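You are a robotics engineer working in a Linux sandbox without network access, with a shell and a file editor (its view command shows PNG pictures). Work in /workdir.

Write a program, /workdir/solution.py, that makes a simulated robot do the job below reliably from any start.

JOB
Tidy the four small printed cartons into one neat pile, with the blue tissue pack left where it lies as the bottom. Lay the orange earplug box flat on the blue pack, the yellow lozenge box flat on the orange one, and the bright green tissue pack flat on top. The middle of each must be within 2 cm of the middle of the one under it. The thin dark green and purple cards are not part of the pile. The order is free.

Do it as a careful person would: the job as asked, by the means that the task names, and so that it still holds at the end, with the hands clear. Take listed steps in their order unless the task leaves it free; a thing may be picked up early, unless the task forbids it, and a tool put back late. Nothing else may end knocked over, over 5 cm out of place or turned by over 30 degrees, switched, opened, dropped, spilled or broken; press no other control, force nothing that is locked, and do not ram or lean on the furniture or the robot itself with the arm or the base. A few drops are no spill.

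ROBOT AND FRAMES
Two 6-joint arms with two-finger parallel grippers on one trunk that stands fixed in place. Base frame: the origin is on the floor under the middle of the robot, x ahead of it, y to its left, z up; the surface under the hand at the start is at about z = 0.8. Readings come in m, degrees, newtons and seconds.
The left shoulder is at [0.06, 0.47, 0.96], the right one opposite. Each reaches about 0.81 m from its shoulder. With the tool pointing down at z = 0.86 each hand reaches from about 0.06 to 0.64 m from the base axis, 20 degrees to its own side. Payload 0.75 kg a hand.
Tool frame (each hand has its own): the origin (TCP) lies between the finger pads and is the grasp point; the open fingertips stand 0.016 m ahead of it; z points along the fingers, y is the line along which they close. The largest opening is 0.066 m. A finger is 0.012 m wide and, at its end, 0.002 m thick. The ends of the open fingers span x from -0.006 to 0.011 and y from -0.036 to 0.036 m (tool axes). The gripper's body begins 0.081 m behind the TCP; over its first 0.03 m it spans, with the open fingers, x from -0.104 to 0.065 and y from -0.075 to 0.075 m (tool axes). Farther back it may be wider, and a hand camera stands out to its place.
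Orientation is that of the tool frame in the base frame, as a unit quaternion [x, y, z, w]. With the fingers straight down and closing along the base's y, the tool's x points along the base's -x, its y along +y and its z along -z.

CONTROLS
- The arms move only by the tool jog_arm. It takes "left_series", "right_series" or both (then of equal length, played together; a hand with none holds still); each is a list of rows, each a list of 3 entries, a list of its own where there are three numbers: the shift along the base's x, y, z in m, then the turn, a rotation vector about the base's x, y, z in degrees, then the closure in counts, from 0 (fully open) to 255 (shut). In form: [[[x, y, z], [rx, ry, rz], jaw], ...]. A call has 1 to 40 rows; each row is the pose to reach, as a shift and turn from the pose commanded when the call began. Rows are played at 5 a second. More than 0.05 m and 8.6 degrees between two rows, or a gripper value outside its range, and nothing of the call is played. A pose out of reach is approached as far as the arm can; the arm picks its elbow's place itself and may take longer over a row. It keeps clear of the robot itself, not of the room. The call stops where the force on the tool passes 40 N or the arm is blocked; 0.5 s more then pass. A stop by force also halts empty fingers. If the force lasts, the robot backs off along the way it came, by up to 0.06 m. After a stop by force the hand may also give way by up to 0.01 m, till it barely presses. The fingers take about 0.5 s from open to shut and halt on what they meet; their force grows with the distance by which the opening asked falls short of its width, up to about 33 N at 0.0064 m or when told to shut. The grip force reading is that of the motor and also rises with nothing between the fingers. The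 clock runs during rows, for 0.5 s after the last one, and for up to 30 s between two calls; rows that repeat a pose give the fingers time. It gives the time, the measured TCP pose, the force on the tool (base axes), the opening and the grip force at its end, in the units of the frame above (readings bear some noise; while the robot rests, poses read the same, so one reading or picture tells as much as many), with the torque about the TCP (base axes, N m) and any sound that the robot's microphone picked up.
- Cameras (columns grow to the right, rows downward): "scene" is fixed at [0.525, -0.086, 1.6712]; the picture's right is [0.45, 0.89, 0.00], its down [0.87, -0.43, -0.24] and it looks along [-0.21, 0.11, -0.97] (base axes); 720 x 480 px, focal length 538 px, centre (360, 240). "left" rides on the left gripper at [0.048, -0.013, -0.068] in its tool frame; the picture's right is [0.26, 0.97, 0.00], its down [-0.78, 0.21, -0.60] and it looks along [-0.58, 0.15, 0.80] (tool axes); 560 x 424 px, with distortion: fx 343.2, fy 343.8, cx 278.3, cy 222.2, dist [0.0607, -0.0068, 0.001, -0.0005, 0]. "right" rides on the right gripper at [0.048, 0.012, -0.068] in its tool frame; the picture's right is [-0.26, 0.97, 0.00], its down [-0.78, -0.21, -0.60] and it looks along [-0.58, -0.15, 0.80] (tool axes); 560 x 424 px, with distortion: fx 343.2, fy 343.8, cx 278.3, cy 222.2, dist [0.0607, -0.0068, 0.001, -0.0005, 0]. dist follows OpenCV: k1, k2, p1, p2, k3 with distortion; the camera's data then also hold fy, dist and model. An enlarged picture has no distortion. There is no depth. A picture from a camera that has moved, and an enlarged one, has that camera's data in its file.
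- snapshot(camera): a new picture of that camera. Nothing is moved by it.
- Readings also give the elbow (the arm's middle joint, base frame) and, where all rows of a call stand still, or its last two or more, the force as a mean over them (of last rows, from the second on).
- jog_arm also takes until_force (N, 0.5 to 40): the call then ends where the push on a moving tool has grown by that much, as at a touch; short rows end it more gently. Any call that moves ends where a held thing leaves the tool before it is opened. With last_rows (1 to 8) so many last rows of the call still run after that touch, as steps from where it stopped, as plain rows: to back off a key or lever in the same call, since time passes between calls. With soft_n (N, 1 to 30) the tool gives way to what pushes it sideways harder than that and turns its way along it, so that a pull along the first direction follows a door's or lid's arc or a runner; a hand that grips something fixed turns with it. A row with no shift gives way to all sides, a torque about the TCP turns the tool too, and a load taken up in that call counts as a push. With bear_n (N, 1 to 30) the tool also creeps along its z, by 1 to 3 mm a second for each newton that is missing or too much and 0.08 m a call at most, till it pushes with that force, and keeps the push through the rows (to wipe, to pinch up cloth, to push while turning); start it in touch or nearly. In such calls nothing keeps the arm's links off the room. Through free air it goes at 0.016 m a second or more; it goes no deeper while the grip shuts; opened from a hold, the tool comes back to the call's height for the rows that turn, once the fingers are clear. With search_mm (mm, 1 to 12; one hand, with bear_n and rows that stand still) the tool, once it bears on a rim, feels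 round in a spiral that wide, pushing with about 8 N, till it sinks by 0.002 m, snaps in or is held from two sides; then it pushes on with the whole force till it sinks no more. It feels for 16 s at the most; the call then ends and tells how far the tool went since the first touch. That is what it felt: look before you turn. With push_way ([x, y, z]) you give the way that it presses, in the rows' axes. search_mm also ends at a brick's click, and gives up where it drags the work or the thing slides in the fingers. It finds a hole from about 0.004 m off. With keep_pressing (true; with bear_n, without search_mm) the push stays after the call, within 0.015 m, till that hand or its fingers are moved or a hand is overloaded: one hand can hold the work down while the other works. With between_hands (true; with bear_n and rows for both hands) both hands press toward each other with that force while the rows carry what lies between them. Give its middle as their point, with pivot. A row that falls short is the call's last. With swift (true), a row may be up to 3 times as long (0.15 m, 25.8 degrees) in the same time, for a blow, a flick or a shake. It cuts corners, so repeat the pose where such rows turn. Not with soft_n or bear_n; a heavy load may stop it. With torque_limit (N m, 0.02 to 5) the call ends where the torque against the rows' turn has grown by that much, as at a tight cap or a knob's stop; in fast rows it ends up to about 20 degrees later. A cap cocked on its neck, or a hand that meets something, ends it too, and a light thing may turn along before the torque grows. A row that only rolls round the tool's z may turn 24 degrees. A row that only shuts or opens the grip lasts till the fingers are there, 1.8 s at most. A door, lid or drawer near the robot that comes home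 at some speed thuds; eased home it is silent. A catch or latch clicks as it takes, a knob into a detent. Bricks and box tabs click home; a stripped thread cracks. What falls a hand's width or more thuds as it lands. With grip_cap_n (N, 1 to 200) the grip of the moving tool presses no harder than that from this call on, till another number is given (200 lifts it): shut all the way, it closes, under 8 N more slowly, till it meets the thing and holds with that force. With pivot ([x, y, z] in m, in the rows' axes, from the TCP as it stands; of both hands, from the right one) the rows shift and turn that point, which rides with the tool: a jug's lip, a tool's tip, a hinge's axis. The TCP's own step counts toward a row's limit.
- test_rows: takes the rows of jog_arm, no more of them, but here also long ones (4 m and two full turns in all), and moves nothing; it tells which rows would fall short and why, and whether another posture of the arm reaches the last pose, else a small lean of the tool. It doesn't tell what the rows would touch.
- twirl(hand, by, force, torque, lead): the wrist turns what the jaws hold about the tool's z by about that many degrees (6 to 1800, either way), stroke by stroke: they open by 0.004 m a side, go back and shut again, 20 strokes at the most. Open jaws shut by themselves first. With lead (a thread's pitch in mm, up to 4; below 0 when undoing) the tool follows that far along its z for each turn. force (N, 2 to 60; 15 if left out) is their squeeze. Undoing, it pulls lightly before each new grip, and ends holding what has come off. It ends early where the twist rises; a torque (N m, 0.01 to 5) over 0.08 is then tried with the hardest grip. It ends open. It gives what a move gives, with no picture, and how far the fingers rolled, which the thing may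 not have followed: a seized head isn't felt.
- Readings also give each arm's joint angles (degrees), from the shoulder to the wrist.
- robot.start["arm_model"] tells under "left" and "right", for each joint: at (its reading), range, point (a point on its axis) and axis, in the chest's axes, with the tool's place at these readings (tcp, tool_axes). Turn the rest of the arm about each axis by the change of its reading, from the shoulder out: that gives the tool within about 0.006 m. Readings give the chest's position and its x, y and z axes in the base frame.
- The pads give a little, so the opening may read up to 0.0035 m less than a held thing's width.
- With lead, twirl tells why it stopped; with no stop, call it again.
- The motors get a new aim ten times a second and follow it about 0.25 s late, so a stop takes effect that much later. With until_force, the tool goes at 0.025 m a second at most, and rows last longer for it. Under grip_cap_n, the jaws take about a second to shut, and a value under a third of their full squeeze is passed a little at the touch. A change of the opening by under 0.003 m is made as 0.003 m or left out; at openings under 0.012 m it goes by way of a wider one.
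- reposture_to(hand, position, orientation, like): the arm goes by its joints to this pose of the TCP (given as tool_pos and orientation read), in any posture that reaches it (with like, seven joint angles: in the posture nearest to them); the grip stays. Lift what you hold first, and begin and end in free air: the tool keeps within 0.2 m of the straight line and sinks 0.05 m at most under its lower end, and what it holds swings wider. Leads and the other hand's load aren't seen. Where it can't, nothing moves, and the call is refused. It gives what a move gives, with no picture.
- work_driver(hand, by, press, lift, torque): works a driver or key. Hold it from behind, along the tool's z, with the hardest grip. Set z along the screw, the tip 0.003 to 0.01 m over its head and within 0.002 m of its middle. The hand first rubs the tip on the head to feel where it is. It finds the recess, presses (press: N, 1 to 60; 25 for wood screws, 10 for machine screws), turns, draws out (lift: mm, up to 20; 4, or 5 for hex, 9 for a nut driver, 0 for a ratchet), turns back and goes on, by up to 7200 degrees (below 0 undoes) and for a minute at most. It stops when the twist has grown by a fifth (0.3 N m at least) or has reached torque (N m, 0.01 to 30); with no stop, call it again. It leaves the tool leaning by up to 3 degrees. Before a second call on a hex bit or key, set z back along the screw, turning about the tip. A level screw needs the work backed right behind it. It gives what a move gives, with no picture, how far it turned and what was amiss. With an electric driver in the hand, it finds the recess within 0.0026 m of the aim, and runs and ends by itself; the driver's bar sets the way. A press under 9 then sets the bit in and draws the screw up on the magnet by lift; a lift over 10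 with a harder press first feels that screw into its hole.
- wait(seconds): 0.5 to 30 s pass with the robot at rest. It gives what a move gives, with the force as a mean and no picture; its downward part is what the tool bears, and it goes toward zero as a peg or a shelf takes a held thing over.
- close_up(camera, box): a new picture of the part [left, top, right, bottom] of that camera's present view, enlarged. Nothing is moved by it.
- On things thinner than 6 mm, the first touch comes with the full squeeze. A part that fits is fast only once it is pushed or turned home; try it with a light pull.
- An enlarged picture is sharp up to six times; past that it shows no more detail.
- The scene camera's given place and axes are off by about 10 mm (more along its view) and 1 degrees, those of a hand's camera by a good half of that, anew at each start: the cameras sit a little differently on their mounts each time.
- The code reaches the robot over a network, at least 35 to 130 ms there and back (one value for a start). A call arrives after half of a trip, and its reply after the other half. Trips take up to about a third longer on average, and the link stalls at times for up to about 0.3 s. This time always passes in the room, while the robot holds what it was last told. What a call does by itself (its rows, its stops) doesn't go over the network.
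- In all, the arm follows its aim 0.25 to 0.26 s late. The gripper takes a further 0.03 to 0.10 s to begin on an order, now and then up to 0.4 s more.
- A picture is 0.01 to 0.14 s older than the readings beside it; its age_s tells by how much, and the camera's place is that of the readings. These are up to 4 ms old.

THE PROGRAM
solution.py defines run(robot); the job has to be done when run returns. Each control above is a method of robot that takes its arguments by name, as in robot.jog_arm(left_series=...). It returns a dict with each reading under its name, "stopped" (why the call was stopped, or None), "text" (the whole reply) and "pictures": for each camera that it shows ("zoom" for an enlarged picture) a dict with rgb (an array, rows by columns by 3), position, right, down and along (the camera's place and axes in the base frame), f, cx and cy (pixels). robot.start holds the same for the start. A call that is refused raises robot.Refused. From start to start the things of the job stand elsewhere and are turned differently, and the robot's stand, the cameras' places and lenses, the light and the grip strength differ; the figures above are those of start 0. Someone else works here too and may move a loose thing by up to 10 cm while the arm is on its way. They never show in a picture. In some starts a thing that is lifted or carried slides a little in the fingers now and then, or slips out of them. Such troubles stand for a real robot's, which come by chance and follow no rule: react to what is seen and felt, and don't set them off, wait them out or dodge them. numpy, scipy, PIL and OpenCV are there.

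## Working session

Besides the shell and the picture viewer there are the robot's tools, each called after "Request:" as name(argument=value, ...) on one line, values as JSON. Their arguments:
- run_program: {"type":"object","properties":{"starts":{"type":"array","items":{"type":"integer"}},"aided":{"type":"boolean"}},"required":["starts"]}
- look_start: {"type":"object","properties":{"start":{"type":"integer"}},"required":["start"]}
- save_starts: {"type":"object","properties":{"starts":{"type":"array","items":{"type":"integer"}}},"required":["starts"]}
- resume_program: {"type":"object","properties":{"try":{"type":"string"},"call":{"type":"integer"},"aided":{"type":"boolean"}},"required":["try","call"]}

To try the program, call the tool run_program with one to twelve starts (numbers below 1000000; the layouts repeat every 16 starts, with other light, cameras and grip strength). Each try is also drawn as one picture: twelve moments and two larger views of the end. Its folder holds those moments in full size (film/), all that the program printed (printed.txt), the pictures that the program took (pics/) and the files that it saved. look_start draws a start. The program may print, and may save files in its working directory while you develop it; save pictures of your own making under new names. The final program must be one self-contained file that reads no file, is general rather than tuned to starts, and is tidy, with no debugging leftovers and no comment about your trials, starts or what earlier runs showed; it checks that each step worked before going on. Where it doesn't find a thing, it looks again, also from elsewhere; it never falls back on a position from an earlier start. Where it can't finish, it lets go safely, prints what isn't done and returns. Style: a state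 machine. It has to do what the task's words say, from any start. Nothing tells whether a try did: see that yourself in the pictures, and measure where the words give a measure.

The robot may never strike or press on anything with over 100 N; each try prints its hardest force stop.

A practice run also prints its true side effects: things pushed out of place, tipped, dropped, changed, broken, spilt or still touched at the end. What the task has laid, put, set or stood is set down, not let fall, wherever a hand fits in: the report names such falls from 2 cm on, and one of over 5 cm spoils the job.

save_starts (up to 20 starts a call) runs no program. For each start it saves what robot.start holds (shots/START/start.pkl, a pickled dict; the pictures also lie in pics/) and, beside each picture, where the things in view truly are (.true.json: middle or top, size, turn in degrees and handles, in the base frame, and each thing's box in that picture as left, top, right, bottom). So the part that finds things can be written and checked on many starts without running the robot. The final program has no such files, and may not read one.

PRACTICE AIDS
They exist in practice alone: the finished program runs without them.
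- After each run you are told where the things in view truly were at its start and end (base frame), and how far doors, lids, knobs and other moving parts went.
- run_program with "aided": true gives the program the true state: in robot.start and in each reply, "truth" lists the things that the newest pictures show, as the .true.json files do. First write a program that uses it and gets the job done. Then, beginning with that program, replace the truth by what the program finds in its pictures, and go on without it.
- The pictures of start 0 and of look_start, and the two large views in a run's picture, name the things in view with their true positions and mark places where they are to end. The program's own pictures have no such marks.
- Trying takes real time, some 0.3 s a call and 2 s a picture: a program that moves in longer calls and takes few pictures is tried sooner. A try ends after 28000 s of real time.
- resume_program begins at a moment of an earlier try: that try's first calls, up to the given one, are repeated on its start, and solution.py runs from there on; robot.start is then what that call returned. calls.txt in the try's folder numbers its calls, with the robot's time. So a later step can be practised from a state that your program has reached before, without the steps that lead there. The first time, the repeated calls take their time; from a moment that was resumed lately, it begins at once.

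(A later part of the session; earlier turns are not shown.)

Request:
run_program(starts=[1013,1023,1020,1009,1012,1016,1017,1018,1022,1008,1010,1015])

```text
start 1013: the program ran to its end; ended at 278 s after 203 calls; force stops 0; side effects: none; picture: runs/024_start1013/film.png
truly, at the start (base frame, m): earplug box middle [0.522, -0.207, 0.812], turned 90.0 degrees; tissue pack middle [0.485, 0.058, 0.812], turned 8.0 degrees; lozenge box middle [0.62, 0.118, 0.812], turned 90.0 degrees; tissue pack middle [0.386, -0.112, 0.812], turned 90.0 degrees; arcade game left button middle [0.385, -0.32, 0.882], slid to -0.0 (shut 0.0, open 0.003); arcade game right button middle [0.385, -0.365, 0.882], slid to -0.0 (shut 0.0, open 0.003); calculator plus key middle [0.341, 0.329, 0.824], slid to -0.0 (shut 0.0, open 0.002); calculator minus key middle [0.373, 0.329, 0.824], slid to -0.0 (shut 0.0, open 0.002); calculator times key middle [0.405, 0.329, 0.824], slid to -0.0 (shut 0.0, open 0.002); arcade game middle [0.475, -0.42, 1.013], turned -90.0 degrees; calculator divide key middle [0.437, 0.329, 0.824], slid to -0.0 (shut 0.0, open 0.002); calculator equals key middle [0.341, 0.363, 0.824], slid to -0.0 (shut 0.0, open 0.002); arcade game start button middle [0.385, -0.44, 0.882], slid to -0.0 (shut 0.0, open 0.003); calculator three key middle [0.373, 0.363, 0.824], slid to -0.0 (shut 0.0, open 0.002); calculator six key middle [0.405, 0.363, 0.824], slid to -0.0 (shut 0.0, open 0.002); calculator nine key middle [0.437, 0.363, 0.824], slid to -0.0 (shut 0.0, open 0.002)
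truly, at the end (base frame, m): earplug box middle [0.485, 0.059, 0.837], turned -172.0 degrees; tissue pack middle [0.485, 0.059, 0.812], turned 8.0 degrees; lozenge box middle [0.487, 0.06, 0.862], turned 7.0 degrees; tissue pack middle [0.488, 0.06, 0.887], turned -173.0 degrees; calculator plus key middle [0.341, 0.329, 0.824], slid to -0.0 (shut 0.0, open 0.002); calculator equals key middle [0.341, 0.363, 0.824], slid to -0.0 (shut 0.0, open 0.002); calculator zero key middle [0.341, 0.397, 0.824], slid to -0.0 (shut 0.0, open 0.002); calculator minus key middle [0.373, 0.329, 0.824], slid to -0.0 (shut 0.0, open 0.002); calculator clear key middle [0.341, 0.431, 0.824], slid to -0.0 (shut 0.0, open 0.002); calculator three key middle [0.373, 0.363, 0.824], slid to -0.0 (shut 0.0, open 0.002); arcade game left button middle [0.385, -0.32, 0.882], slid to -0.0 (shut 0.0, open 0.003); calculator two key middle [0.373, 0.397, 0.824], slid to -0.0 (shut 0.0, open 0.002); arcade game right button middle [0.385, -0.365, 0.882], slid to -0.0 (shut 0.0, open 0.003); calculator times key middle [0.405, 0.329, 0.824], slid to -0.0 (shut 0.0, open 0.002); calculator one key middle [0.373, 0.431, 0.824], slid to -0.0 (shut 0.0, open 0.002); calculator six key middle [0.405, 0.363, 0.824], slid to -0.0 (shut 0.0, open 0.002)
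truly, parts that move: arcade game left button slides from 0 (shut) to 3 (open) mm: -0 at the start, -0 to -0 on the way, -0 at the end; arcade game right button slides from 0 (shut) to 3 (open) mm: -0 at the start, -0 to -0 on the way, -0 at the end; calculator plus key slides from 0 (shut) to 2 (open) mm: -0 at the start, -0 to -0 on the way, -0 at the end; calculator minus key slides from 0 (shut) to 2 (open) mm: -0 at the start, -0 to -0 on the way, -0 at the end; calculator times key slides from 0 (shut) to 2 (open) mm: -0 at the start, -0 to -0 on the way, -0 at the end; calculator divide key slides from 0 (shut) to 2 (open) mm: -0 at the start, -0 to -0 on the way, -0 at the end; calculator equals key slides from 0 (shut) to 2 (open) mm: -0 at the start, -0 to -0 on the way, -0 at the end; arcade game start button slides from 0 (shut) to 3 (open) mm: -0 at the start, -0 to -0 on the way, -0 at the end
The pile is complete; its cartons lie 2, 3, 1 mm off each other's middles.

start 1023: the program ran to its end; ended at 216 s after 171 calls; force stops 0; side effects: none; picture: runs/024_start1023/film.png
truly, at the start (base frame, m): earplug box middle [0.544, -0.233, 0.812], turned 90.0 degrees; tissue pack middle [0.597, -0.067, 0.812], turned -122.0 degrees; lozenge box middle [0.38, 0.149, 0.812], turned 90.0 degrees; tissue pack middle [0.374, -0.156, 0.812], turned 90.0 degrees; arcade game left button middle [0.335, -0.37, 0.882], slid to -0.0 (shut 0.0, open 0.003); arcade game right button middle [0.335, -0.415, 0.882], slid to -0.0 (shut 0.0, open 0.003); calculator times key middle [0.355, 0.279, 0.824], slid to -0.0 (shut 0.0, open 0.002); calculator minus key middle [0.323, 0.279, 0.824], slid to -0.0 (shut 0.0, open 0.002); calculator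 divide key middle [0.387, 0.279, 0.824], slid to -0.0 (shut 0.0, open 0.002); calculator plus key middle [0.291, 0.279, 0.824], slid to -0.0 (shut 0.0, open 0.002); arcade game middle [0.425, -0.47, 1.013], turned -90.0 degrees; calculator six key middle [0.355, 0.313, 0.824], slid to -0.0 (shut 0.0, open 0.002); calculator nine key middle [0.387, 0.313, 0.824], slid to -0.0 (shut 0.0, open 0.002); calculator middle [0.37, 0.33, 0.811], turned -90.0 degrees; calculator eight key middle [0.387, 0.347, 0.824], slid to -0.0 (shut 0.0, open 0.002); arcade game plug middle [0.637, -0.47, 0.93], turned -90.0 degrees
truly, at the end (base frame, m): earplug box middle [0.597, -0.065, 0.837], turned 79.0 degrees; tissue pack middle [0.598, -0.068, 0.812], turned -122.0 degrees; lozenge box middle [0.596, -0.064, 0.862], turned 66.0 degrees; tissue pack middle [0.6, -0.065, 0.887], turned 72.0 degrees; calculator plus key middle [0.291, 0.279, 0.824], slid to -0.0 (shut 0.0, open 0.002); arcade game left button middle [0.335, -0.37, 0.882], slid to -0.0 (shut 0.0, open 0.003); arcade game right button middle [0.335, -0.415, 0.882], slid to -0.0 (shut 0.0, open 0.003); calculator middle [0.37, 0.33, 0.811], turned -90.0 degrees
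truly, parts that move: arcade game left button slides from 0 (shut) to 3 (open) mm: -0 at the start, -0 to -0 on the way, -0 at the end; arcade game right button slides from 0 (shut) to 3 (open) mm: -0 at the start, -0 to -0 on the way, -0 at the end; calculator times key slides from 0 (shut) to 2 (open) mm: -0 at the start, -0 to -0 on the way, -0 at the end; calculator minus key slides from 0 (shut) to 2 (open) mm: -0 at the start, -0 to -0 on the way, -0 at the end; calculator divide key slides from 0 (shut) to 2 (open) mm: -0 at the start, -0 to -0 on the way, -0 at the end; calculator plus key slides from 0 (shut) to 2 (open) mm: -0 at the start, -0 to -0 on the way, -0 at the end; calculator six key slides from 0 (shut) to 2 (open) mm: -0 at the start, -0 to -0 on the way, -0 at the end; calculator nine key slides from 0 (shut) to 2 (open) mm: -0 at the start, -0 to -0 on the way, -0 at the end
The pile is complete; its cartons lie 3, 2, 4 mm off each other's middles.

start 1020: the program ran to its end; ended at 268 s after 222 calls; force stops 0; side effects: none; picture: runs/024_start1020/film.png
truly, at the start (base frame, m): earplug box middle [0.565, -0.073, 0.812], turned 90.0 degrees; tissue pack middle [0.563, 0.03, 0.812], turned 154.0 degrees; lozenge box middle [0.579, 0.157, 0.812], turned 90.0 degrees; tissue pack middle [0.422, -0.113, 0.812], turned 90.0 degrees; calculator minus key middle [0.323, 0.279, 0.824], slid to -0.0 (shut 0.0, open 0.002); calculator plus key middle [0.291, 0.279, 0.824], slid to -0.0 (shut 0.0, open 0.002); calculator times key middle [0.355, 0.279, 0.824], slid to -0.0 (shut 0.0, open 0.002); calculator divide key middle [0.387, 0.279, 0.824], slid to -0.0 (shut 0.0, open 0.002); arcade game left button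 middle [0.335, -0.37, 0.882], slid to -0.0 (shut 0.0, open 0.003); calculator three key middle [0.323, 0.313, 0.824], slid to -0.0 (shut 0.0, open 0.002); calculator equals key middle [0.291, 0.313, 0.824], slid to -0.0 (shut 0.0, open 0.002); calculator six key middle [0.355, 0.313, 0.824], slid to -0.0 (shut 0.0, open 0.002); calculator nine key middle [0.387, 0.313, 0.824], slid to -0.0 (shut 0.0, open 0.002); calculator two key middle [0.323, 0.347, 0.824], slid to -0.0 (shut 0.0, open 0.002); calculator zero key middle [0.291, 0.347, 0.824], slid to -0.0 (shut 0.0, open 0.002); calculator five key middle [0.355, 0.347, 0.824], slid to -0.0 (shut 0.0, open 0.002)
truly, at the end (base frame, m): earplug box middle [0.563, 0.032, 0.837], turned 154.0 degrees; tissue pack middle [0.564, 0.031, 0.812], turned 154.0 degrees; lozenge box middle [0.565, 0.033, 0.862], turned 154.0 degrees; tissue pack middle [0.566, 0.033, 0.887], turned 154.0 degrees; calculator plus key middle [0.291, 0.279, 0.824], slid to -0.0 (shut 0.0, open 0.002); calculator equals key middle [0.291, 0.313, 0.824], slid to -0.0 (shut 0.0, open 0.002); calculator zero key middle [0.291, 0.347, 0.824], slid to -0.0 (shut 0.0, open 0.002); calculator minus key middle [0.323, 0.279, 0.824], slid to -0.0 (shut 0.0, open 0.002); calculator three key middle [0.323, 0.313, 0.824], slid to -0.0 (shut 0.0, open 0.002); calculator two key middle [0.323, 0.347, 0.824], slid to -0.0 (shut 0.0, open 0.002); calculator times key middle [0.355, 0.279, 0.824], slid to -0.0 (shut 0.0, open 0.002); calculator six key middle [0.355, 0.313, 0.824], slid to -0.0 (shut 0.0, open 0.002); calculator five key middle [0.355, 0.347, 0.824], slid to -0.0 (shut 0.0, open 0.002); calculator four key middle [0.355, 0.381, 0.824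], slid to -0.0 (shut 0.0, open 0.002); calculator middle [0.37, 0.33, 0.811], turned -90.0 degrees; calculator divide key middle [0.387, 0.279, 0.824], slid to -0.0 (shut 0.0, open 0.002)
truly, parts that move: calculator minus key slides from 0 (shut) to 2 (open) mm: -0 at the start, -0 to -0 on the way, -0 at the end; calculator plus key slides from 0 (shut) to 2 (open) mm: -0 at the start, -0 to -0 on the way, -0 at the end; calculator times key slides from 0 (shut) to 2 (open) mm: -0 at the start, -0 to -0 on the way, -0 at the end; calculator divide key slides from 0 (shut) to 2 (open) mm: -0 at the start, -0 to -0 on the way, -0 at the end; arcade game left button slides from 0 (shut) to 3 (open) mm: -0 at the start, -0 to -0 on the way, -0 at the end; calculator three key slides from 0 (shut) to 2 (open) mm: -0 at the start, -0 to -0 on the way, -0 at the end; calculator equals key slides from 0 (shut) to 2 (open) mm: -0 at the start, -0 to -0 on the way, -0 at the end; calculator six key slides from 0 (shut) to 2 (open) mm: -0 at the start, -0 to -0 on the way, -0 at the end
The pile is complete; its cartons lie 1, 2, 2 mm off each other's middles.

start 1009: the program ran to its end; ended at 252 s after 202 calls; force stops 0; side effects: none; picture: runs/024_start1009/film.png
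truly, at the start (base frame, m): earplug box middle [0.406, -0.158, 0.812], turned 90.0 degrees; tissue pack middle [0.57, 0.061, 0.812], turned -58.0 degrees; lozenge box middle [0.436, 0.087, 0.812], turned 90.0 degrees; tissue pack middle [0.319, -0.005, 0.812], turned 90.0 degrees; arcade game left button middle [0.385, -0.37, 0.882], slid to -0.0 (shut 0.0, open 0.003); calculator plus key middle [0.341, 0.279, 0.824], slid to -0.0 (shut 0.0, open 0.002); calculator minus key middle [0.373, 0.279, 0.824], slid to -0.0 (shut 0.0, open 0.002); calculator times key middle [0.405, 0.279, 0.824], slid to -0.0 (shut 0.0, open 0.002); calculator divide key middle [0.437, 0.279, 0.824], slid to -0.0 (shut 0.0, open 0.002); calculator equals key middle [0.341, 0.313, 0.824], slid to -0.0 (shut 0.0, open 0.002); calculator three key middle [0.373, 0.313, 0.824], slid to -0.0 (shut 0.0, open 0.002); calculator six key middle [0.405, 0.313, 0.824], slid to -0.0 (shut 0.0, open 0.002); calculator nine key middle [0.437, 0.313, 0.824], slid to -0.0 (shut 0.0, open 0.002); arcade game right button middle [0.385, -0.415, 0.882], slid to -0.0 (shut 0.0, open 0.003); calculator zero key middle [0.341, 0.347, 0.824], slid to -0.0 (shut 0.0, open 0.002); calculator two key middle [0.373, 0.347, 0.824], slid to -0.0 (shut 0.0, open 0.002)
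truly, at the end (base frame, m): earplug box middle [0.572, 0.06, 0.837], turned 121.0 degrees; tissue pack middle [0.571, 0.063, 0.812], turned -58.0 degrees; lozenge box middle [0.572, 0.058, 0.862], turned 122.0 degrees; tissue pack middle [0.575, 0.056, 0.887], turned 122.0 degrees; calculator plus key middle [0.341, 0.279, 0.824], slid to -0.0 (shut 0.0, open 0.002); calculator equals key middle [0.341, 0.313, 0.824], slid to -0.0 (shut 0.0, open 0.002); calculator zero key middle [0.341, 0.347, 0.824], slid to -0.0 (shut 0.0, open 0.002); calculator clear key middle [0.341, 0.381, 0.824], slid to -0.0 (shut 0.0, open 0.002); calculator minus key middle [0.373, 0.279, 0.824], slid to -0.0 (shut 0.0, open 0.002); calculator three key middle [0.373, 0.313, 0.824], slid to -0.0 (shut 0.0, open 0.002); calculator two key middle [0.373, 0.347, 0.824], slid to -0.0 (shut 0.0, open 0.002); arcade game left button middle [0.385, -0.37, 0.882], slid to -0.0 (shut 0.0, open 0.003); calculator one key middle [0.373, 0.381, 0.824], slid to -0.0 (shut 0.0, open 0.002); arcade game right button middle [0.385, -0.415, 0.882], slid to -0.0 (shut 0.0, open 0.003); calculator times key middle [0.405, 0.279, 0.824], slid to -0.0 (shut 0.0, open 0.002); calculator six key middle [0.405, 0.313, 0.824], slid to -0.0 (shut 0.0, open 0.002)
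truly, parts that move: arcade game left button slides from 0 (shut) to 3 (open) mm: -0 at the start, -0 to -0 on the way, -0 at the end; calculator plus key slides from 0 (shut) to 2 (open) mm: -0 at the start, -0 to -0 on the way, -0 at the end; calculator minus key slides from 0 (shut) to 2 (open) mm: -0 at the start, -0 to -0 on the way, -0 at the end; calculator times key slides from 0 (shut) to 2 (open) mm: -0 at the start, -0 to -0 on the way, -0 at the end; calculator divide key slides from 0 (shut) to 2 (open) mm: -0 at the start, -0 to -0 on the way, -0 at the end; calculator equals key slides from 0 (shut) to 2 (open) mm: -0 at the start, -0 to -0 on the way, -0 at the end; calculator three key slides from 0 (shut) to 2 (open) mm: -0 at the start, -0 to -0 on the way, -0 at the end; calculator six key slides from 0 (shut) to 2 (open) mm: -0 at the start, -0 to -0 on the way, -0 at the end
CARRY: the right arm was stopped: stopped in row 7 (right hand): the held thing left the tool; the commanded pose is now the measured one
The pile is complete; its cartons lie 3, 2, 4 mm off each other's middles.

start 1012: the program ran to its end; ended at 259 s after 193 calls; force stops 0; side effects: none; picture: runs/024_start1012/film.png
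truly, at the start (base frame, m): earplug box middle [0.325, -0.035, 0.812], turned 90.0 degrees; tissue pack middle [0.562, 0.143, 0.812], turned 135.0 degrees; lozenge box middle [0.402, 0.204, 0.812], turned 90.0 degrees; tissue pack middle [0.399, 0.046, 0.812], turned 90.0 degrees; calculator times key middle [0.355, 0.329, 0.824], slid to -0.0 (shut 0.0, open 0.002); calculator minus key middle [0.323, 0.329, 0.824], slid to -0.0 (shut 0.0, open 0.002); calculator divide key middle [0.387, 0.329, 0.824], slid to -0.0 (shut 0.0, open 0.002); calculator plus key middle [0.291, 0.329, 0.824], slid to -0.0 (shut 0.0, open 0.002); calculator six key middle [0.355, 0.363, 0.824], slid to -0.0 (shut 0.0, open 0.002); calculator three key middle [0.323, 0.363, 0.824], slid to -0.0 (shut 0.0, open 0.002); calculator nine key middle [0.387, 0.363, 0.824], slid to -0.0 (shut 0.0, open 0.002); calculator equals key middle [0.291, 0.363, 0.824], slid to -0.0 (shut 0.0, open 0.002); calculator middle [0.37, 0.38, 0.811], turned -90.0 degrees; calculator five key middle [0.355, 0.397, 0.824], slid to -0.0 (shut 0.0, open 0.002); calculator two key middle [0.323, 0.397, 0.824], slid to -0.0 (shut 0.0, open 0.002); calculator eight key middle [0.387, 0.397, 0.824], slid to -0.0 (shut 0.0, open 0.002)
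truly, at the end (base frame, m): earplug box middle [0.563, 0.145, 0.837], turned 132.0 degrees; tissue pack middle [0.563, 0.144, 0.812], turned 135.0 degrees; lozenge box middle [0.562, 0.146, 0.862], turned 132.0 degrees; tissue pack middle [0.564, 0.146, 0.887], turned 132.0 degrees; calculator plus key middle [0.291, 0.329, 0.824], slid to -0.0 (shut 0.0, open 0.002); calculator equals key middle [0.291, 0.363, 0.824], slid to -0.0 (shut 0.0, open 0.002); arcade game left button middle [0.335, -0.32, 0.882], slid to -0.0 (shut 0.0, open 0.003); calculator zero key middle [0.291, 0.397, 0.824], slid to -0.0 (shut 0.0, open 0.002); arcade game right button middle [0.335, -0.365, 0.882], slid to -0.0 (shut 0.0, open 0.003); calculator minus key middle [0.323, 0.329, 0.824], slid to -0.0 (shut 0.0, open 0.002); calculator clear key middle [0.291, 0.431, 0.824], slid to -0.0 (shut 0.0, open 0.002); calculator three key middle [0.323, 0.363, 0.824], slid to -0.0 (shut 0.0, open 0.002); calculator two key middle [0.323, 0.397, 0.824], slid to -0.0 (shut 0.0, open 0.002); arcade game start button middle [0.335, -0.44, 0.882], slid to -0.0 (shut 0.0, open 0.003); calculator times key middle [0.355, 0.329, 0.824], slid to -0.0 (shut 0.0, open 0.002); arcade game switch middle [0.27, -0.52, 0.837], turned to -0.0 degrees (shut 0.0, open 50.0)
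truly, parts that move: calculator times key slides from 0 (shut) to 2 (open) mm: -0 at the start, -0 to -0 on the way, -0 at the end; calculator minus key slides from 0 (shut) to 2 (open) mm: -0 at the start, -0 to -0 on the way, -0 at the end; calculator divide key slides from 0 (shut) to 2 (open) mm: -0 at the start, -0 to -0 on the way, -0 at the end; calculator plus key slides from 0 (shut) to 2 (open) mm: -0 at the start, -0 to -0 on the way, -0 at the end; calculator six key slides from 0 (shut) to 2 (open) mm: -0 at the start, -0 to -0 on the way, -0 at the end; calculator three key slides from 0 (shut) to 2 (open) mm: -0 at the start, -0 to -0 on the way, -0 at the end; calculator nine key slides from 0 (shut) to 2 (open) mm: -0 at the start, -0 to -0 on the way, -0 at the end; calculator equals key slides from 0 (shut) to 2 (open) mm: -0 at the start, -0 to -0 on the way, -0 at the end
APPROACH: the orange carton isn't seen where it lay
The pile is complete; its cartons lie 4, 3, 2 mm off each other's middles.

start 1016: the program ran to its end; ended at 229 s after 175 calls; force stops 0; side effects: none; picture: runs/024_start1016/film.png
truly, at the start (base frame, m): earplug box middle [0.57, -0.197, 0.812], turned 90.0 degrees; tissue pack middle [0.446, -0.094, 0.812], turned -25.0 degrees; lozenge box middle [0.488, 0.079, 0.812], turned 90.0 degrees; tissue pack middle [0.324, -0.111, 0.812], turned 90.0 degrees; arcade game left button middle [0.385, -0.37, 0.882], slid to -0.0 (shut 0.0, open 0.003); arcade game right button middle [0.385, -0.415, 0.882], slid to -0.0 (shut 0.0, open 0.003); arcade game start button middle [0.385, -0.49, 0.882], slid to -0.0 (shut 0.0, open 0.003); calculator minus key middle [0.373, 0.279, 0.824], slid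 to -0.0 (shut 0.0, open 0.002); calculator times key middle [0.405, 0.279, 0.824], slid to -0.0 (shut 0.0, open 0.002); arcade game middle [0.475, -0.47, 1.013], turned -90.0 degrees; calculator six key middle [0.405, 0.313, 0.824], slid to -0.0 (shut 0.0, open 0.002); calculator nine key middle [0.437, 0.313, 0.824], slid to -0.0 (shut 0.0, open 0.002); calculator middle [0.42, 0.33, 0.811], turned -90.0 degrees; calculator five key middle [0.405, 0.347, 0.824], slid to -0.0 (shut 0.0, open 0.002); arcade game fire button middle [0.385, -0.565, 0.882], slid to -0.0 (shut 0.0, open 0.003); calculator eight key middle [0.437, 0.347, 0.824], slid to -0.0 (shut 0.0, open 0.002)
truly, at the end (base frame, m): earplug box middle [0.447, -0.093, 0.837], turned 156.0 degrees; tissue pack middle [0.447, -0.093, 0.812], turned -25.0 degrees; lozenge box middle [0.446, -0.092, 0.862], turned -18.0 degrees; tissue pack middle [0.444, -0.093, 0.887], turned 162.0 degrees; calculator plus key middle [0.341, 0.279, 0.824], slid to -0.0 (shut 0.0, open 0.002); calculator equals key middle [0.341, 0.313, 0.824], slid to -0.0 (shut 0.0, open 0.002); calculator zero key middle [0.341, 0.347, 0.824], slid to -0.0 (shut 0.0, open 0.002); calculator clear key middle [0.341, 0.381, 0.824], slid to -0.0 (shut 0.0, open 0.002); arcade game left button middle [0.385, -0.37, 0.882], slid to -0.0 (shut 0.0, open 0.003); calculator minus key middle [0.373, 0.279, 0.824], slid to -0.0 (shut 0.0, open 0.002); calculator three key middle [0.373, 0.313, 0.824], slid to -0.0 (shut 0.0, open 0.002); calculator two key middle [0.373, 0.347, 0.824], slid to -0.0 (shut 0.0, open 0.002); arcade game right button middle [0.385, -0.415, 0.882], slid to -0.0 (shut 0.0, open 0.003); calculator one key middle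 [0.373, 0.381, 0.824], slid to -0.0 (shut 0.0, open 0.002); calculator times key middle [0.405, 0.279, 0.824], slid to -0.0 (shut 0.0, open 0.002); calculator six key middle [0.405, 0.313, 0.824], slid to -0.0 (shut 0.0, open 0.002)
truly, parts that move: arcade game left button slides from 0 (shut) to 3 (open) mm: -0 at the start, -0 to -0 on the way, -0 at the end; arcade game right button slides from 0 (shut) to 3 (open) mm: -0 at the start, -0 to -0 on the way, -0 at the end; arcade game start button slides from 0 (shut) to 3 (open) mm: -0 at the start, -0 to -0 on the way, -0 at the end; calculator minus key slides from 0 (shut) to 2 (open) mm: -0 at the start, -0 to -0 on the way, -0 at the end; calculator times key slides from 0 (shut) to 2 (open) mm: -0 at the start, -0 to -0 on the way, -0 at the end; calculator six key slides from 0 (shut) to 2 (open) mm: -0 at the start, -0 to -0 on the way, -0 at the end; calculator nine key slides from 0 (shut) to 2 (open) mm: -0 at the start, -0 to -0 on the way, -0 at the end; calculator five key slides from 0 (shut) to 2 (open) mm: -0 at the start, -0 to -0 on the way, -0 at the end
The pile is complete; its cartons lie 3, 2, 1 mm off each other's middles.

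start 1017: the program ran to its end; ended at 246 s after 168 calls; force stops 0; side effects: none; picture: runs/024_start1017/film.png
truly, at the start (base frame, m): earplug box middle [0.429, -0.111, 0.812], turned 90.0 degrees; tissue pack middle [0.481, 0.059, 0.812], turned 30.0 degrees; lozenge box middle [0.48, 0.205, 0.812], turned 90.0 degrees; tissue pack middle [0.292, 0.007, 0.812], turned 90.0 degrees; calculator divide key middle [0.387, 0.279, 0.824], slid to -0.0 (shut 0.0, open 0.002); calculator times key middle [0.355, 0.279, 0.824], slid to -0.0 (shut 0.0, open 0.002); calculator minus key middle [0.323, 0.279, 0.824], slid to -0.0 (shut 0.0, open 0.002); calculator plus key middle [0.291, 0.279, 0.824], slid to -0.0 (shut 0.0, open 0.002); calculator nine key middle [0.387, 0.313, 0.824], slid to -0.0 (shut 0.0, open 0.002); calculator six key middle [0.355, 0.313, 0.824], slid to -0.0 (shut 0.0, open 0.002); calculator three key middle [0.323, 0.313, 0.824], slid to -0.0 (shut 0.0, open 0.002); calculator equals key middle [0.291, 0.313, 0.824], slid to -0.0 (shut 0.0, open 0.002); calculator middle [0.37, 0.33, 0.811], turned -90.0 degrees; calculator eight key middle [0.387, 0.347, 0.824], slid to -0.0 (shut 0.0, open 0.002); calculator five key middle [0.355, 0.347, 0.824], slid to -0.0 (shut 0.0, open 0.002); calculator two key middle [0.323, 0.347, 0.824], slid to -0.0 (shut 0.0, open 0.002)
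truly, at the end (base frame, m): earplug box middle [0.48, 0.056, 0.837], turned -171.0 degrees; tissue pack middle [0.48, 0.059, 0.812], turned 30.0 degrees; lozenge box middle [0.475, 0.058, 0.862], turned 7.0 degrees; tissue pack middle [0.477, 0.061, 0.887], turned 8.0 degrees; calculator plus key middle [0.291, 0.279, 0.824], slid to -0.0 (shut 0.0, open 0.002); calculator equals key middle [0.291, 0.313, 0.824], slid to -0.0 (shut 0.0, open 0.002); calculator zero key middle [0.291, 0.347, 0.824], slid to -0.0 (shut 0.0, open 0.002); calculator clear key middle [0.291, 0.381, 0.824], slid to -0.0 (shut 0.0, open 0.002); calculator minus key middle [0.323, 0.279, 0.824], slid to -0.0 (shut 0.0, open 0.002); arcade game left button middle [0.335, -0.37, 0.882], slid to -0.0 (shut 0.0, open 0.003); calculator three key middle [0.323, 0.313, 0.824], slid to -0.0 (shut 0.0, open 0.002); calculator two key middle [0.323, 0.347, 0.824], slid to -0.0 (shut 0.0, open 0.002); calculator one key middle [0.323, 0.381, 0.824], slid to -0.0 (shut 0.0, open 0.002); arcade game right button middle [0.335, -0.415, 0.882], slid to -0.0 (shut 0.0, open 0.003); calculator times key middle [0.355, 0.279, 0.824], slid to -0.0 (shut 0.0, open 0.002); calculator six key middle [0.355, 0.313, 0.824], slid to -0.0 (shut 0.0, open 0.002)
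truly, parts that move: calculator divide key slides from 0 (shut) to 2 (open) mm: -0 at the start, -0 to -0 on the way, -0 at the end; calculator times key slides from 0 (shut) to 2 (open) mm: -0 at the start, -0 to -0 on the way, -0 at the end; calculator minus key slides from 0 (shut) to 2 (open) mm: -0 at the start, -0 to -0 on the way, -0 at the end; calculator plus key slides from 0 (shut) to 2 (open) mm: -0 at the start, -0 to -0 on the way, -0 at the end; calculator nine key slides from 0 (shut) to 2 (open) mm: -0 at the start, -0 to -0 on the way, -0 at the end; calculator six key slides from 0 (shut) to 2 (open) mm: -0 at the start, -0 to -0 on the way, -0 at the end; calculator three key slides from 0 (shut) to 2 (open) mm: -0 at the start, -0 to -0 on the way, -0 at the end; calculator equals key slides from 0 (shut) to 2 (open) mm: -0 at the start, -0 to -0 on the way, -0 at the end
The pile is complete; its cartons lie 1, 2, 6 mm off each other's middles.

start 1018: the program ran to its end; ended at 916 s after 598 calls; force stops 1, the hardest at 40 N; side effects: none; picture: runs/024_start1018/film.png
truly, at the start (base frame, m): earplug box middle [0.415, -0.107, 0.812], turned 90.0 degrees; tissue pack middle [0.479, 0.009, 0.812], turned -163.0 degrees; lozenge box middle [0.27, 0.112, 0.812], turned 90.0 degrees; tissue pack middle [0.363, -0.175, 0.812], turned 90.0 degrees; arcade game left button middle [0.335, -0.37, 0.882], slid to -0.0 (shut 0.0, open 0.003); arcade game right button middle [0.335, -0.415, 0.882], slid to -0.0 (shut 0.0, open 0.003); arcade game middle [0.425, -0.47, 1.013], turned -90.0 degrees; calculator plus key middle [0.291, 0.279, 0.824], slid to -0.0 (shut 0.0, open 0.002); calculator minus key middle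 [0.323, 0.279, 0.824], slid to -0.0 (shut 0.0, open 0.002); calculator times key middle [0.355, 0.279, 0.824], slid to -0.0 (shut 0.0, open 0.002); calculator divide key middle [0.387, 0.279, 0.824], slid to -0.0 (shut 0.0, open 0.002); calculator equals key middle [0.291, 0.313, 0.824], slid to -0.0 (shut 0.0, open 0.002); calculator three key middle [0.323, 0.313, 0.824], slid to -0.0 (shut 0.0, open 0.002); calculator six key middle [0.355, 0.313, 0.824], slid to -0.0 (shut 0.0, open 0.002); calculator nine key middle [0.387, 0.313, 0.824], slid to -0.0 (shut 0.0, open 0.002); calculator zero key middle [0.291, 0.347, 0.824], slid to -0.0 (shut 0.0, open 0.002)
truly, at the end (base frame, m): earplug box middle [0.481, 0.009, 0.837], turned -163.0 degrees; tissue pack middle [0.479, 0.01, 0.812], turned -163.0 degrees; lozenge box middle [0.481, 0.009, 0.862], turned -162.0 degrees; tissue pack middle [0.479, 0.009, 0.887], turned -163.0 degrees; calculator plus key middle [0.291, 0.279, 0.824], slid to -0.0 (shut 0.0, open 0.002); calculator equals key middle [0.291, 0.313, 0.824], slid to -0.0 (shut 0.0, open 0.002); calculator zero key middle [0.291, 0.347, 0.824], slid to -0.0 (shut 0.0, open 0.002); calculator clear key middle [0.291, 0.381, 0.824], slid to -0.0 (shut 0.0, open 0.002); calculator minus key middle [0.323, 0.279, 0.824], slid to -0.0 (shut 0.0, open 0.002); calculator three key middle [0.323, 0.313, 0.824], slid to -0.0 (shut 0.0, open 0.002); calculator two key middle [0.323, 0.347, 0.824], slid to -0.0 (shut 0.0, open 0.002); calculator one key middle [0.323, 0.381, 0.824], slid to -0.0 (shut 0.0, open 0.002); arcade game left button middle [0.335, -0.37, 0.882], slid to -0.0 (shut 0.0, open 0.003); calculator times key middle [0.355, 0.279,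 0.824], slid to -0.0 (shut 0.0, open 0.002); calculator six key middle [0.355, 0.313, 0.824], slid to -0.0 (shut 0.0, open 0.002); arcade game right button middle [0.335, -0.415, 0.882], slid to -0.0 (shut 0.0, open 0.003)
truly, parts that move: arcade game left button slides from 0 (shut) to 3 (open) mm: -0 at the start, -0 to -0 on the way, -0 at the end; arcade game right button slides from 0 (shut) to 3 (open) mm: -0 at the start, -0 to -0 on the way, -0 at the end; calculator plus key slides from 0 (shut) to 2 (open) mm: -0 at the start, -0 to -0 on the way, -0 at the end; calculator minus key slides from 0 (shut) to 2 (open) mm: -0 at the start, -0 to -0 on the way, -0 at the end; calculator times key slides from 0 (shut) to 2 (open) mm: -0 at the start, -0 to -0 on the way, -0 at the end; calculator divide key slides from 0 (shut) to 2 (open) mm: -0 at the start, -0 to -0 on the way, -0 at the end; calculator equals key slides from 0 (shut) to 2 (open) mm: -0 at the start, -0 to -0 on the way, -0 at the end; calculator three key slides from 0 (shut) to 2 (open) mm: -0 at the start, -0 to -0 on the way, -0 at the end
CARRY: the yellow carton has been moved
CARRY: the yellow carton has been moved
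CARRY: the yellow carton has been moved
CARRY: the yellow carton has been moved
CARRY: the yellow carton has been moved
CARRY: the yellow carton has been moved
SEARCH: not in sight: yellow
Not done: the yellow carton isn't on the pile, the green carton isn't on the pile.

start 1022: the program ran to its end; ended at 223 s after 173 calls; force stops 0; side effects: none; picture: runs/024_start1022/film.png
truly, at the start (base frame, m): earplug box middle [0.29, -0.138, 0.812], turned 90.0 degrees; tissue pack middle [0.513, 0.075, 0.812], turned -25.0 degrees; lozenge box middle [0.284, 0.183, 0.812], turned 90.0 degrees; tissue pack middle [0.365, 0.034, 0.812], turned 90.0 degrees; arcade game left button middle [0.335, -0.32, 0.882], slid to -0.0 (shut 0.0, open 0.003); arcade game right button middle [0.335, -0.365, 0.882], slid to -0.0 (shut 0.0, open 0.003); calculator minus key middle [0.323, 0.329, 0.824], slid to -0.0 (shut 0.0, open 0.002); calculator plus key middle [0.291, 0.329, 0.824], slid to -0.0 (shut 0.0, open 0.002); calculator times key middle [0.355, 0.329, 0.824], slid to -0.0 (shut 0.0, open 0.002); calculator divide key middle [0.387, 0.329, 0.824], slid to -0.0 (shut 0.0, open 0.002); calculator three key middle [0.323, 0.363, 0.824], slid to -0.0 (shut 0.0, open 0.002); calculator equals key middle [0.291, 0.363, 0.824], slid to -0.0 (shut 0.0, open 0.002); calculator six key middle [0.355, 0.363, 0.824], slid to -0.0 (shut 0.0, open 0.002); calculator nine key middle [0.387, 0.363, 0.824], slid to -0.0 (shut 0.0, open 0.002); arcade game middle [0.425, -0.42, 1.013], turned -90.0 degrees; calculator two key middle [0.323, 0.397, 0.824], slid to -0.0 (shut 0.0, open 0.002)
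truly, at the end (base frame, m): earplug box middle [0.514, 0.075, 0.837], turned -24.0 degrees; tissue pack middle [0.514, 0.076, 0.812], turned -25.0 degrees; lozenge box middle [0.51, 0.078, 0.862], turned 157.0 degrees; tissue pack middle [0.51, 0.076, 0.887], turned 157.0 degrees; calculator plus key middle [0.291, 0.329, 0.824], slid to -0.0 (shut 0.0, open 0.002); calculator equals key middle [0.291, 0.363, 0.824], slid to -0.0 (shut 0.0, open 0.002); arcade game left button middle [0.335, -0.32, 0.882], slid to -0.0 (shut 0.0, open 0.003); calculator zero key middle [0.291, 0.397, 0.824], slid to -0.0 (shut 0.0, open 0.002); arcade game right button middle [0.335, -0.365, 0.882], slid to -0.0 (shut 0.0, open 0.003); calculator minus key middle [0.323, 0.329, 0.824], slid to -0.0 (shut 0.0, open 0.002); calculator clear key middle [0.291, 0.431, 0.824], slid to -0.0 (shut 0.0, open 0.002); calculator three key middle [0.323, 0.363, 0.824], slid to -0.0 (shut 0.0, open 0.002); calculator two key middle [0.323, 0.397, 0.824], slid to -0.0 (shut 0.0, open 0.002); arcade game start button middle [0.335, -0.44, 0.882], slid to -0.0 (shut 0.0, open 0.003); arcade game switch middle [0.27, -0.52, 0.837], turned to -0.0 degrees (shut 0.0, open 50.0); calculator times key middle [0.355, 0.329, 0.824], slid to -0.0 (shut 0.0, open 0.002)
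truly, parts that move: arcade game left button slides from 0 (shut) to 3 (open) mm: -0 at the start, -0 to -0 on the way, -0 at the end; arcade game right button slides from 0 (shut) to 3 (open) mm: -0 at the start, -0 to -0 on the way, -0 at the end; calculator minus key slides from 0 (shut) to 2 (open) mm: -0 at the start, -0 to -0 on the way, -0 at the end; calculator plus key slides from 0 (shut) to 2 (open) mm: -0 at the start, -0 to -0 on the way, -0 at the end; calculator times key slides from 0 (shut) to 2 (open) mm: -0 at the start, -0 to -0 on the way, -0 at the end; calculator divide key slides from 0 (shut) to 2 (open) mm: -0 at the start, -0 to -0 on the way, -0 at the end; calculator three key slides from 0 (shut) to 2 (open) mm: -0 at the start, -0 to -0 on the way, -0 at the end; calculator equals key slides from 0 (shut) to 2 (open) mm: -0 at the start, -0 to -0 on the way, -0 at the end
The pile is complete; its cartons lie 3, 6, 3 mm off each other's middles.

start 1008: the program ran to its end; ended at 258 s after 187 calls; force stops 0; side effects: none; picture: runs/024_start1008/film.png
truly, at the start (base frame, m): earplug box middle [0.58, -0.063, 0.812], turned 90.0 degrees; tissue pack middle [0.47, 0.032, 0.812], turned -69.0 degrees; lozenge box middle [0.423, 0.115, 0.812], turned 90.0 degrees; tissue pack middle [0.393, -0.072, 0.812], turned 90.0 degrees; arcade game left button middle [0.385, -0.37, 0.882], slid to -0.0 (shut 0.0, open 0.003); calculator plus key middle [0.341, 0.279, 0.824], slid to -0.0 (shut 0.0, open 0.002); calculator minus key middle [0.373, 0.279, 0.824], slid to -0.0 (shut 0.0, open 0.002); calculator times key middle [0.405, 0.279, 0.824], slid to -0.0 (shut 0.0, open 0.002); calculator divide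 key middle [0.437, 0.279, 0.824], slid to -0.0 (shut 0.0, open 0.002); calculator equals key middle [0.341, 0.313, 0.824], slid to -0.0 (shut 0.0, open 0.002); arcade game right button middle [0.385, -0.415, 0.882], slid to -0.0 (shut 0.0, open 0.003); calculator three key middle [0.373, 0.313, 0.824], slid to -0.0 (shut 0.0, open 0.002); calculator six key middle [0.405, 0.313, 0.824], slid to -0.0 (shut 0.0, open 0.002); calculator nine key middle [0.437, 0.313, 0.824], slid to -0.0 (shut 0.0, open 0.002); calculator zero key middle [0.341, 0.347, 0.824], slid to -0.0 (shut 0.0, open 0.002); calculator two key middle [0.373, 0.347, 0.824], slid to -0.0 (shut 0.0, open 0.002)
truly, at the end (base frame, m): earplug box middle [0.472, 0.031, 0.837], turned 111.0 degrees; tissue pack middle [0.471, 0.033, 0.812], turned -68.0 degrees; lozenge box middle [0.472, 0.03, 0.862], turned 111.0 degrees; tissue pack middle [0.47, 0.031, 0.887], turned 111.0 degrees; calculator plus key middle [0.341, 0.279, 0.824], slid to -0.0 (shut 0.0, open 0.002); calculator equals key middle [0.341, 0.313, 0.824], slid to -0.0 (shut 0.0, open 0.002); calculator zero key middle [0.341, 0.347, 0.824], slid to -0.0 (shut 0.0, open 0.002); calculator clear key middle [0.341, 0.381, 0.824], slid to -0.0 (shut 0.0, open 0.002); calculator minus key middle [0.373, 0.279, 0.824], slid to -0.0 (shut 0.0, open 0.002); calculator three key middle [0.373, 0.313, 0.824], slid to -0.0 (shut 0.0, open 0.002); calculator two key middle [0.373, 0.347, 0.824], slid to -0.0 (shut 0.0, open 0.002); calculator one key middle [0.373, 0.381, 0.824], slid to -0.0 (shut 0.0, open 0.002); arcade game left button middle [0.385, -0.37, 0.882], slid to -0.0 (shut 0.0, open 0.003); calculator times key middle [0.405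, 0.279, 0.824], slid to -0.0 (shut 0.0, open 0.002); arcade game right button middle [0.385, -0.415, 0.882], slid to -0.0 (shut 0.0, open 0.003); calculator six key middle [0.405, 0.313, 0.824], slid to -0.0 (shut 0.0, open 0.002)
truly, parts that move: arcade game left button slides from 0 (shut) to 3 (open) mm: -0 at the start, -0 to -0 on the way, -0 at the end; calculator plus key slides from 0 (shut) to 2 (open) mm: -0 at the start, -0 to -0 on the way, -0 at the end; calculator minus key slides from 0 (shut) to 2 (open) mm: -0 at the start, -0 to -0 on the way, -0 at the end; calculator times key slides from 0 (shut) to 2 (open) mm: -0 at the start, -0 to -0 on the way, -0 at the end; calculator divide key slides from 0 (shut) to 2 (open) mm: -0 at the start, -0 to -0 on the way, -0 at the end; calculator equals key slides from 0 (shut) to 2 (open) mm: -0 at the start, -0 to -0 on the way, -0 at the end; arcade game right button slides from 0 (shut) to 3 (open) mm: -0 at the start, -0 to -0 on the way, -0 at the end; calculator three key slides from 0 (shut) to 2 (open) mm: -0 at the start, -0 to -0 on the way, -0 at the end
APPROACH: the orange carton isn't seen where it lay
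The pile is complete; its cartons lie 1, 1, 2 mm off each other's middles.

start 1010: the program ran to its end; ended at 252 s after 198 calls; force stops 0; side effects: none; picture: runs/024_start1010/film.png
truly, at the start (base frame, m): earplug box middle [0.346, -0.192, 0.812], turned 90.0 degrees; tissue pack middle [0.48, -0.014, 0.812], turned -1.0 degrees; lozenge box middle [0.34, 0.169, 0.812], turned 90.0 degrees; tissue pack middle [0.371, -0.109, 0.812], turned 90.0 degrees; arcade game left button middle [0.335, -0.37, 0.882], slid to -0.0 (shut 0.0, open 0.003); calculator minus key middle [0.323, 0.279, 0.824], slid to -0.0 (shut 0.0, open 0.002); calculator times key middle [0.355, 0.279, 0.824], slid to -0.0 (shut 0.0, open 0.002); calculator plus key middle [0.291, 0.279, 0.824], slid to -0.0 (shut 0.0, open 0.002); calculator divide key middle [0.387, 0.279, 0.824], slid to -0.0 (shut 0.0, open 0.002); arcade game right button middle [0.335, -0.415, 0.882], slid to -0.0 (shut 0.0, open 0.003); calculator three key middle [0.323, 0.313, 0.824], slid to -0.0 (shut 0.0, open 0.002); calculator six key middle [0.355, 0.313, 0.824], slid to -0.0 (shut 0.0, open 0.002); arcade game middle [0.425, -0.47, 1.013], turned -90.0 degrees; calculator equals key middle [0.291, 0.313, 0.824], slid to -0.0 (shut 0.0, open 0.002); calculator nine key middle [0.387, 0.313, 0.824], slid to -0.0 (shut 0.0, open 0.002); calculator middle [0.37, 0.33, 0.811], turned -90.0 degrees
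truly, at the end (base frame, m): earplug box middle [0.482, -0.016, 0.837], turned 179.0 degrees; tissue pack middle [0.481, -0.013, 0.812], turned -1.0 degrees; lozenge box middle [0.479, -0.015, 0.862], turned -1.0 degrees; tissue pack middle [0.48, -0.017, 0.887], turned 179.0 degrees; calculator plus key middle [0.291, 0.279, 0.824], slid to -0.0 (shut 0.0, open 0.002); calculator equals key middle [0.291, 0.313, 0.824], slid to -0.0 (shut 0.0, open 0.002); calculator zero key middle [0.291, 0.347, 0.824], slid to -0.0 (shut 0.0, open 0.002); arcade game left button middle [0.335, -0.37, 0.882], slid to -0.0 (shut 0.0, open 0.003); calculator clear key middle [0.291, 0.381, 0.824], slid to -0.0 (shut 0.0, open 0.002); calculator minus key middle [0.323, 0.279, 0.824], slid to -0.0 (shut 0.0, open 0.002); calculator three key middle [0.323, 0.313, 0.824], slid to -0.0 (shut 0.0, open 0.002); arcade game right button middle [0.335, -0.415, 0.882], slid to -0.0 (shut 0.0, open 0.003); calculator two key middle [0.323, 0.347, 0.824], slid to -0.0 (shut 0.0, open 0.002); calculator one key middle [0.323, 0.381, 0.824], slid to -0.0 (shut 0.0, open 0.002); calculator times key middle [0.355, 0.279, 0.824], slid to -0.0 (shut 0.0, open 0.002); calculator six key middle [0.355, 0.313, 0.824], slid to -0.0 (shut 0.0, open 0.002)
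truly, parts that move: arcade game left button slides from 0 (shut) to 3 (open) mm: -0 at the start, -0 to -0 on the way, -0 at the end; calculator minus key slides from 0 (shut) to 2 (open) mm: -0 at the start, -0 to -0 on the way, -0 at the end; calculator times key slides from 0 (shut) to 2 (open) mm: -0 at the start, -0 to -0 on the way, -0 at the end; calculator plus key slides from 0 (shut) to 2 (open) mm: -0 at the start, -0 to -0 on the way, -0 at the end; calculator divide key slides from 0 (shut) to 2 (open) mm: -0 at the start, -0 to -0 on the way, -0 at the end; arcade game right button slides from 0 (shut) to 3 (open) mm: -0 at the start, -0 to -0 on the way, -0 at the end; calculator three key slides from 0 (shut) to 2 (open) mm: -0 at the start, -0 to -0 on the way, -0 at the end; calculator six key slides from 0 (shut) to 2 (open) mm: -0 at the start, -0 to -0 on the way, -0 at the end
CARRY: the right arm was stopped: stopped in row 6 (right hand): the held thing left the tool; the commanded pose is now the measured one
The pile is complete; its cartons lie 1, 2, 1 mm off each other's middles.

start 1015: the program ran to its end; ended at 207 s after 167 calls; force stops 0; side effects: none; picture: runs/024_start1015/film.png
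truly, at the start (base frame, m): earplug box middle [0.452, -0.181, 0.812], turned 90.0 degrees; tissue pack middle [0.431, 0.043, 0.812], turned 92.0 degrees; lozenge box middle [0.58, 0.094, 0.812], turned 90.0 degrees; tissue pack middle [0.413, -0.061, 0.812], turned 90.0 degrees; calculator minus key middle [0.323, 0.279, 0.824], slid to -0.0 (shut 0.0, open 0.002); calculator times key middle [0.355, 0.279, 0.824], slid to -0.0 (shut 0.0, open 0.002); calculator plus key middle [0.291, 0.279, 0.824], slid to -0.0 (shut 0.0, open 0.002); calculator divide key middle [0.387, 0.279, 0.824], slid to -0.0 (shut 0.0, open 0.002); arcade game left button middle [0.335, -0.37, 0.882], slid to -0.0 (shut 0.0, open 0.003); calculator three key middle [0.323, 0.313, 0.824], slid to -0.0 (shut 0.0, open 0.002); calculator six key middle [0.355, 0.313, 0.824], slid to -0.0 (shut 0.0, open 0.002); calculator equals key middle [0.291, 0.313, 0.824], slid to -0.0 (shut 0.0, open 0.002); calculator nine key middle [0.387, 0.313, 0.824], slid to -0.0 (shut 0.0, open 0.002); arcade game right button middle [0.335, -0.415, 0.882], slid to -0.0 (shut 0.0, open 0.003); calculator middle [0.37, 0.33, 0.811], turned -90.0 degrees; calculator two key middle [0.323, 0.347, 0.824], slid to -0.0 (shut 0.0, open 0.002)
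truly, at the end (base frame, m): earplug box middle [0.435, 0.042, 0.837], turned 92.0 degrees; lozenge box middle [0.438, 0.041, 0.862], turned 92.0 degrees; tissue pack middle [0.438, 0.041, 0.887], turned 93.0 degrees; calculator plus key middle [0.291, 0.279, 0.824], slid to -0.0 (shut 0.0, open 0.002); calculator equals key middle [0.291, 0.313, 0.824], slid to -0.0 (shut 0.0, open 0.002); calculator zero key middle [0.291, 0.347, 0.824], slid to -0.0 (shut 0.0, open 0.002); calculator clear key middle [0.291, 0.381, 0.824], slid to -0.0 (shut 0.0, open 0.002); calculator minus key middle [0.323, 0.279, 0.824], slid to -0.0 (shut 0.0, open 0.002); calculator three key middle [0.323, 0.313, 0.824], slid to -0.0 (shut 0.0, open 0.002); calculator two key middle [0.323, 0.347, 0.824], slid to -0.0 (shut 0.0, open 0.002); arcade game left button middle [0.335, -0.37, 0.882], slid to -0.0 (shut 0.0, open 0.003); calculator one key middle [0.323, 0.381, 0.824], slid to -0.0 (shut 0.0, open 0.002); arcade game right button middle [0.335, -0.415, 0.882], slid to -0.0 (shut 0.0, open 0.003); calculator times key middle [0.355, 0.279, 0.824], slid to -0.0 (shut 0.0, open 0.002); calculator six key middle [0.355, 0.313, 0.824], slid to -0.0 (shut 0.0, open 0.002); calculator five key middle [0.355, 0.347, 0.824], slid to -0.0 (shut 0.0, open 0.002)
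truly, parts that move: calculator minus key slides from 0 (shut) to 2 (open) mm: -0 at the start, -0 to -0 on the way, -0 at the end; calculator times key slides from 0 (shut) to 2 (open) mm: -0 at the start, -0 to -0 on the way, -0 at the end; calculator plus key slides from 0 (shut) to 2 (open) mm: -0 at the start, -0 to -0 on the way, -0 at the end; calculator divide key slides from 0 (shut) to 2 (open) mm: -0 at the start, -0 to -0 on the way, -0 at the end; arcade game left button slides from 0 (shut) to 3 (open) mm: -0 at the start, -0 to -0 on the way, -0 at the end; calculator three key slides from 0 (shut) to 2 (open) mm: -0 at the start, -0 to -0 on the way, -0 at the end; calculator six key slides from 0 (shut) to 2 (open) mm: -0 at the start, -0 to -0 on the way, -0 at the end; calculator equals key slides from 0 (shut) to 2 (open) mm: -0 at the start, -0 to -0 on the way, -0 at the end
The pile is complete; its cartons lie 2, 5, 1 mm off each other's middles.
```

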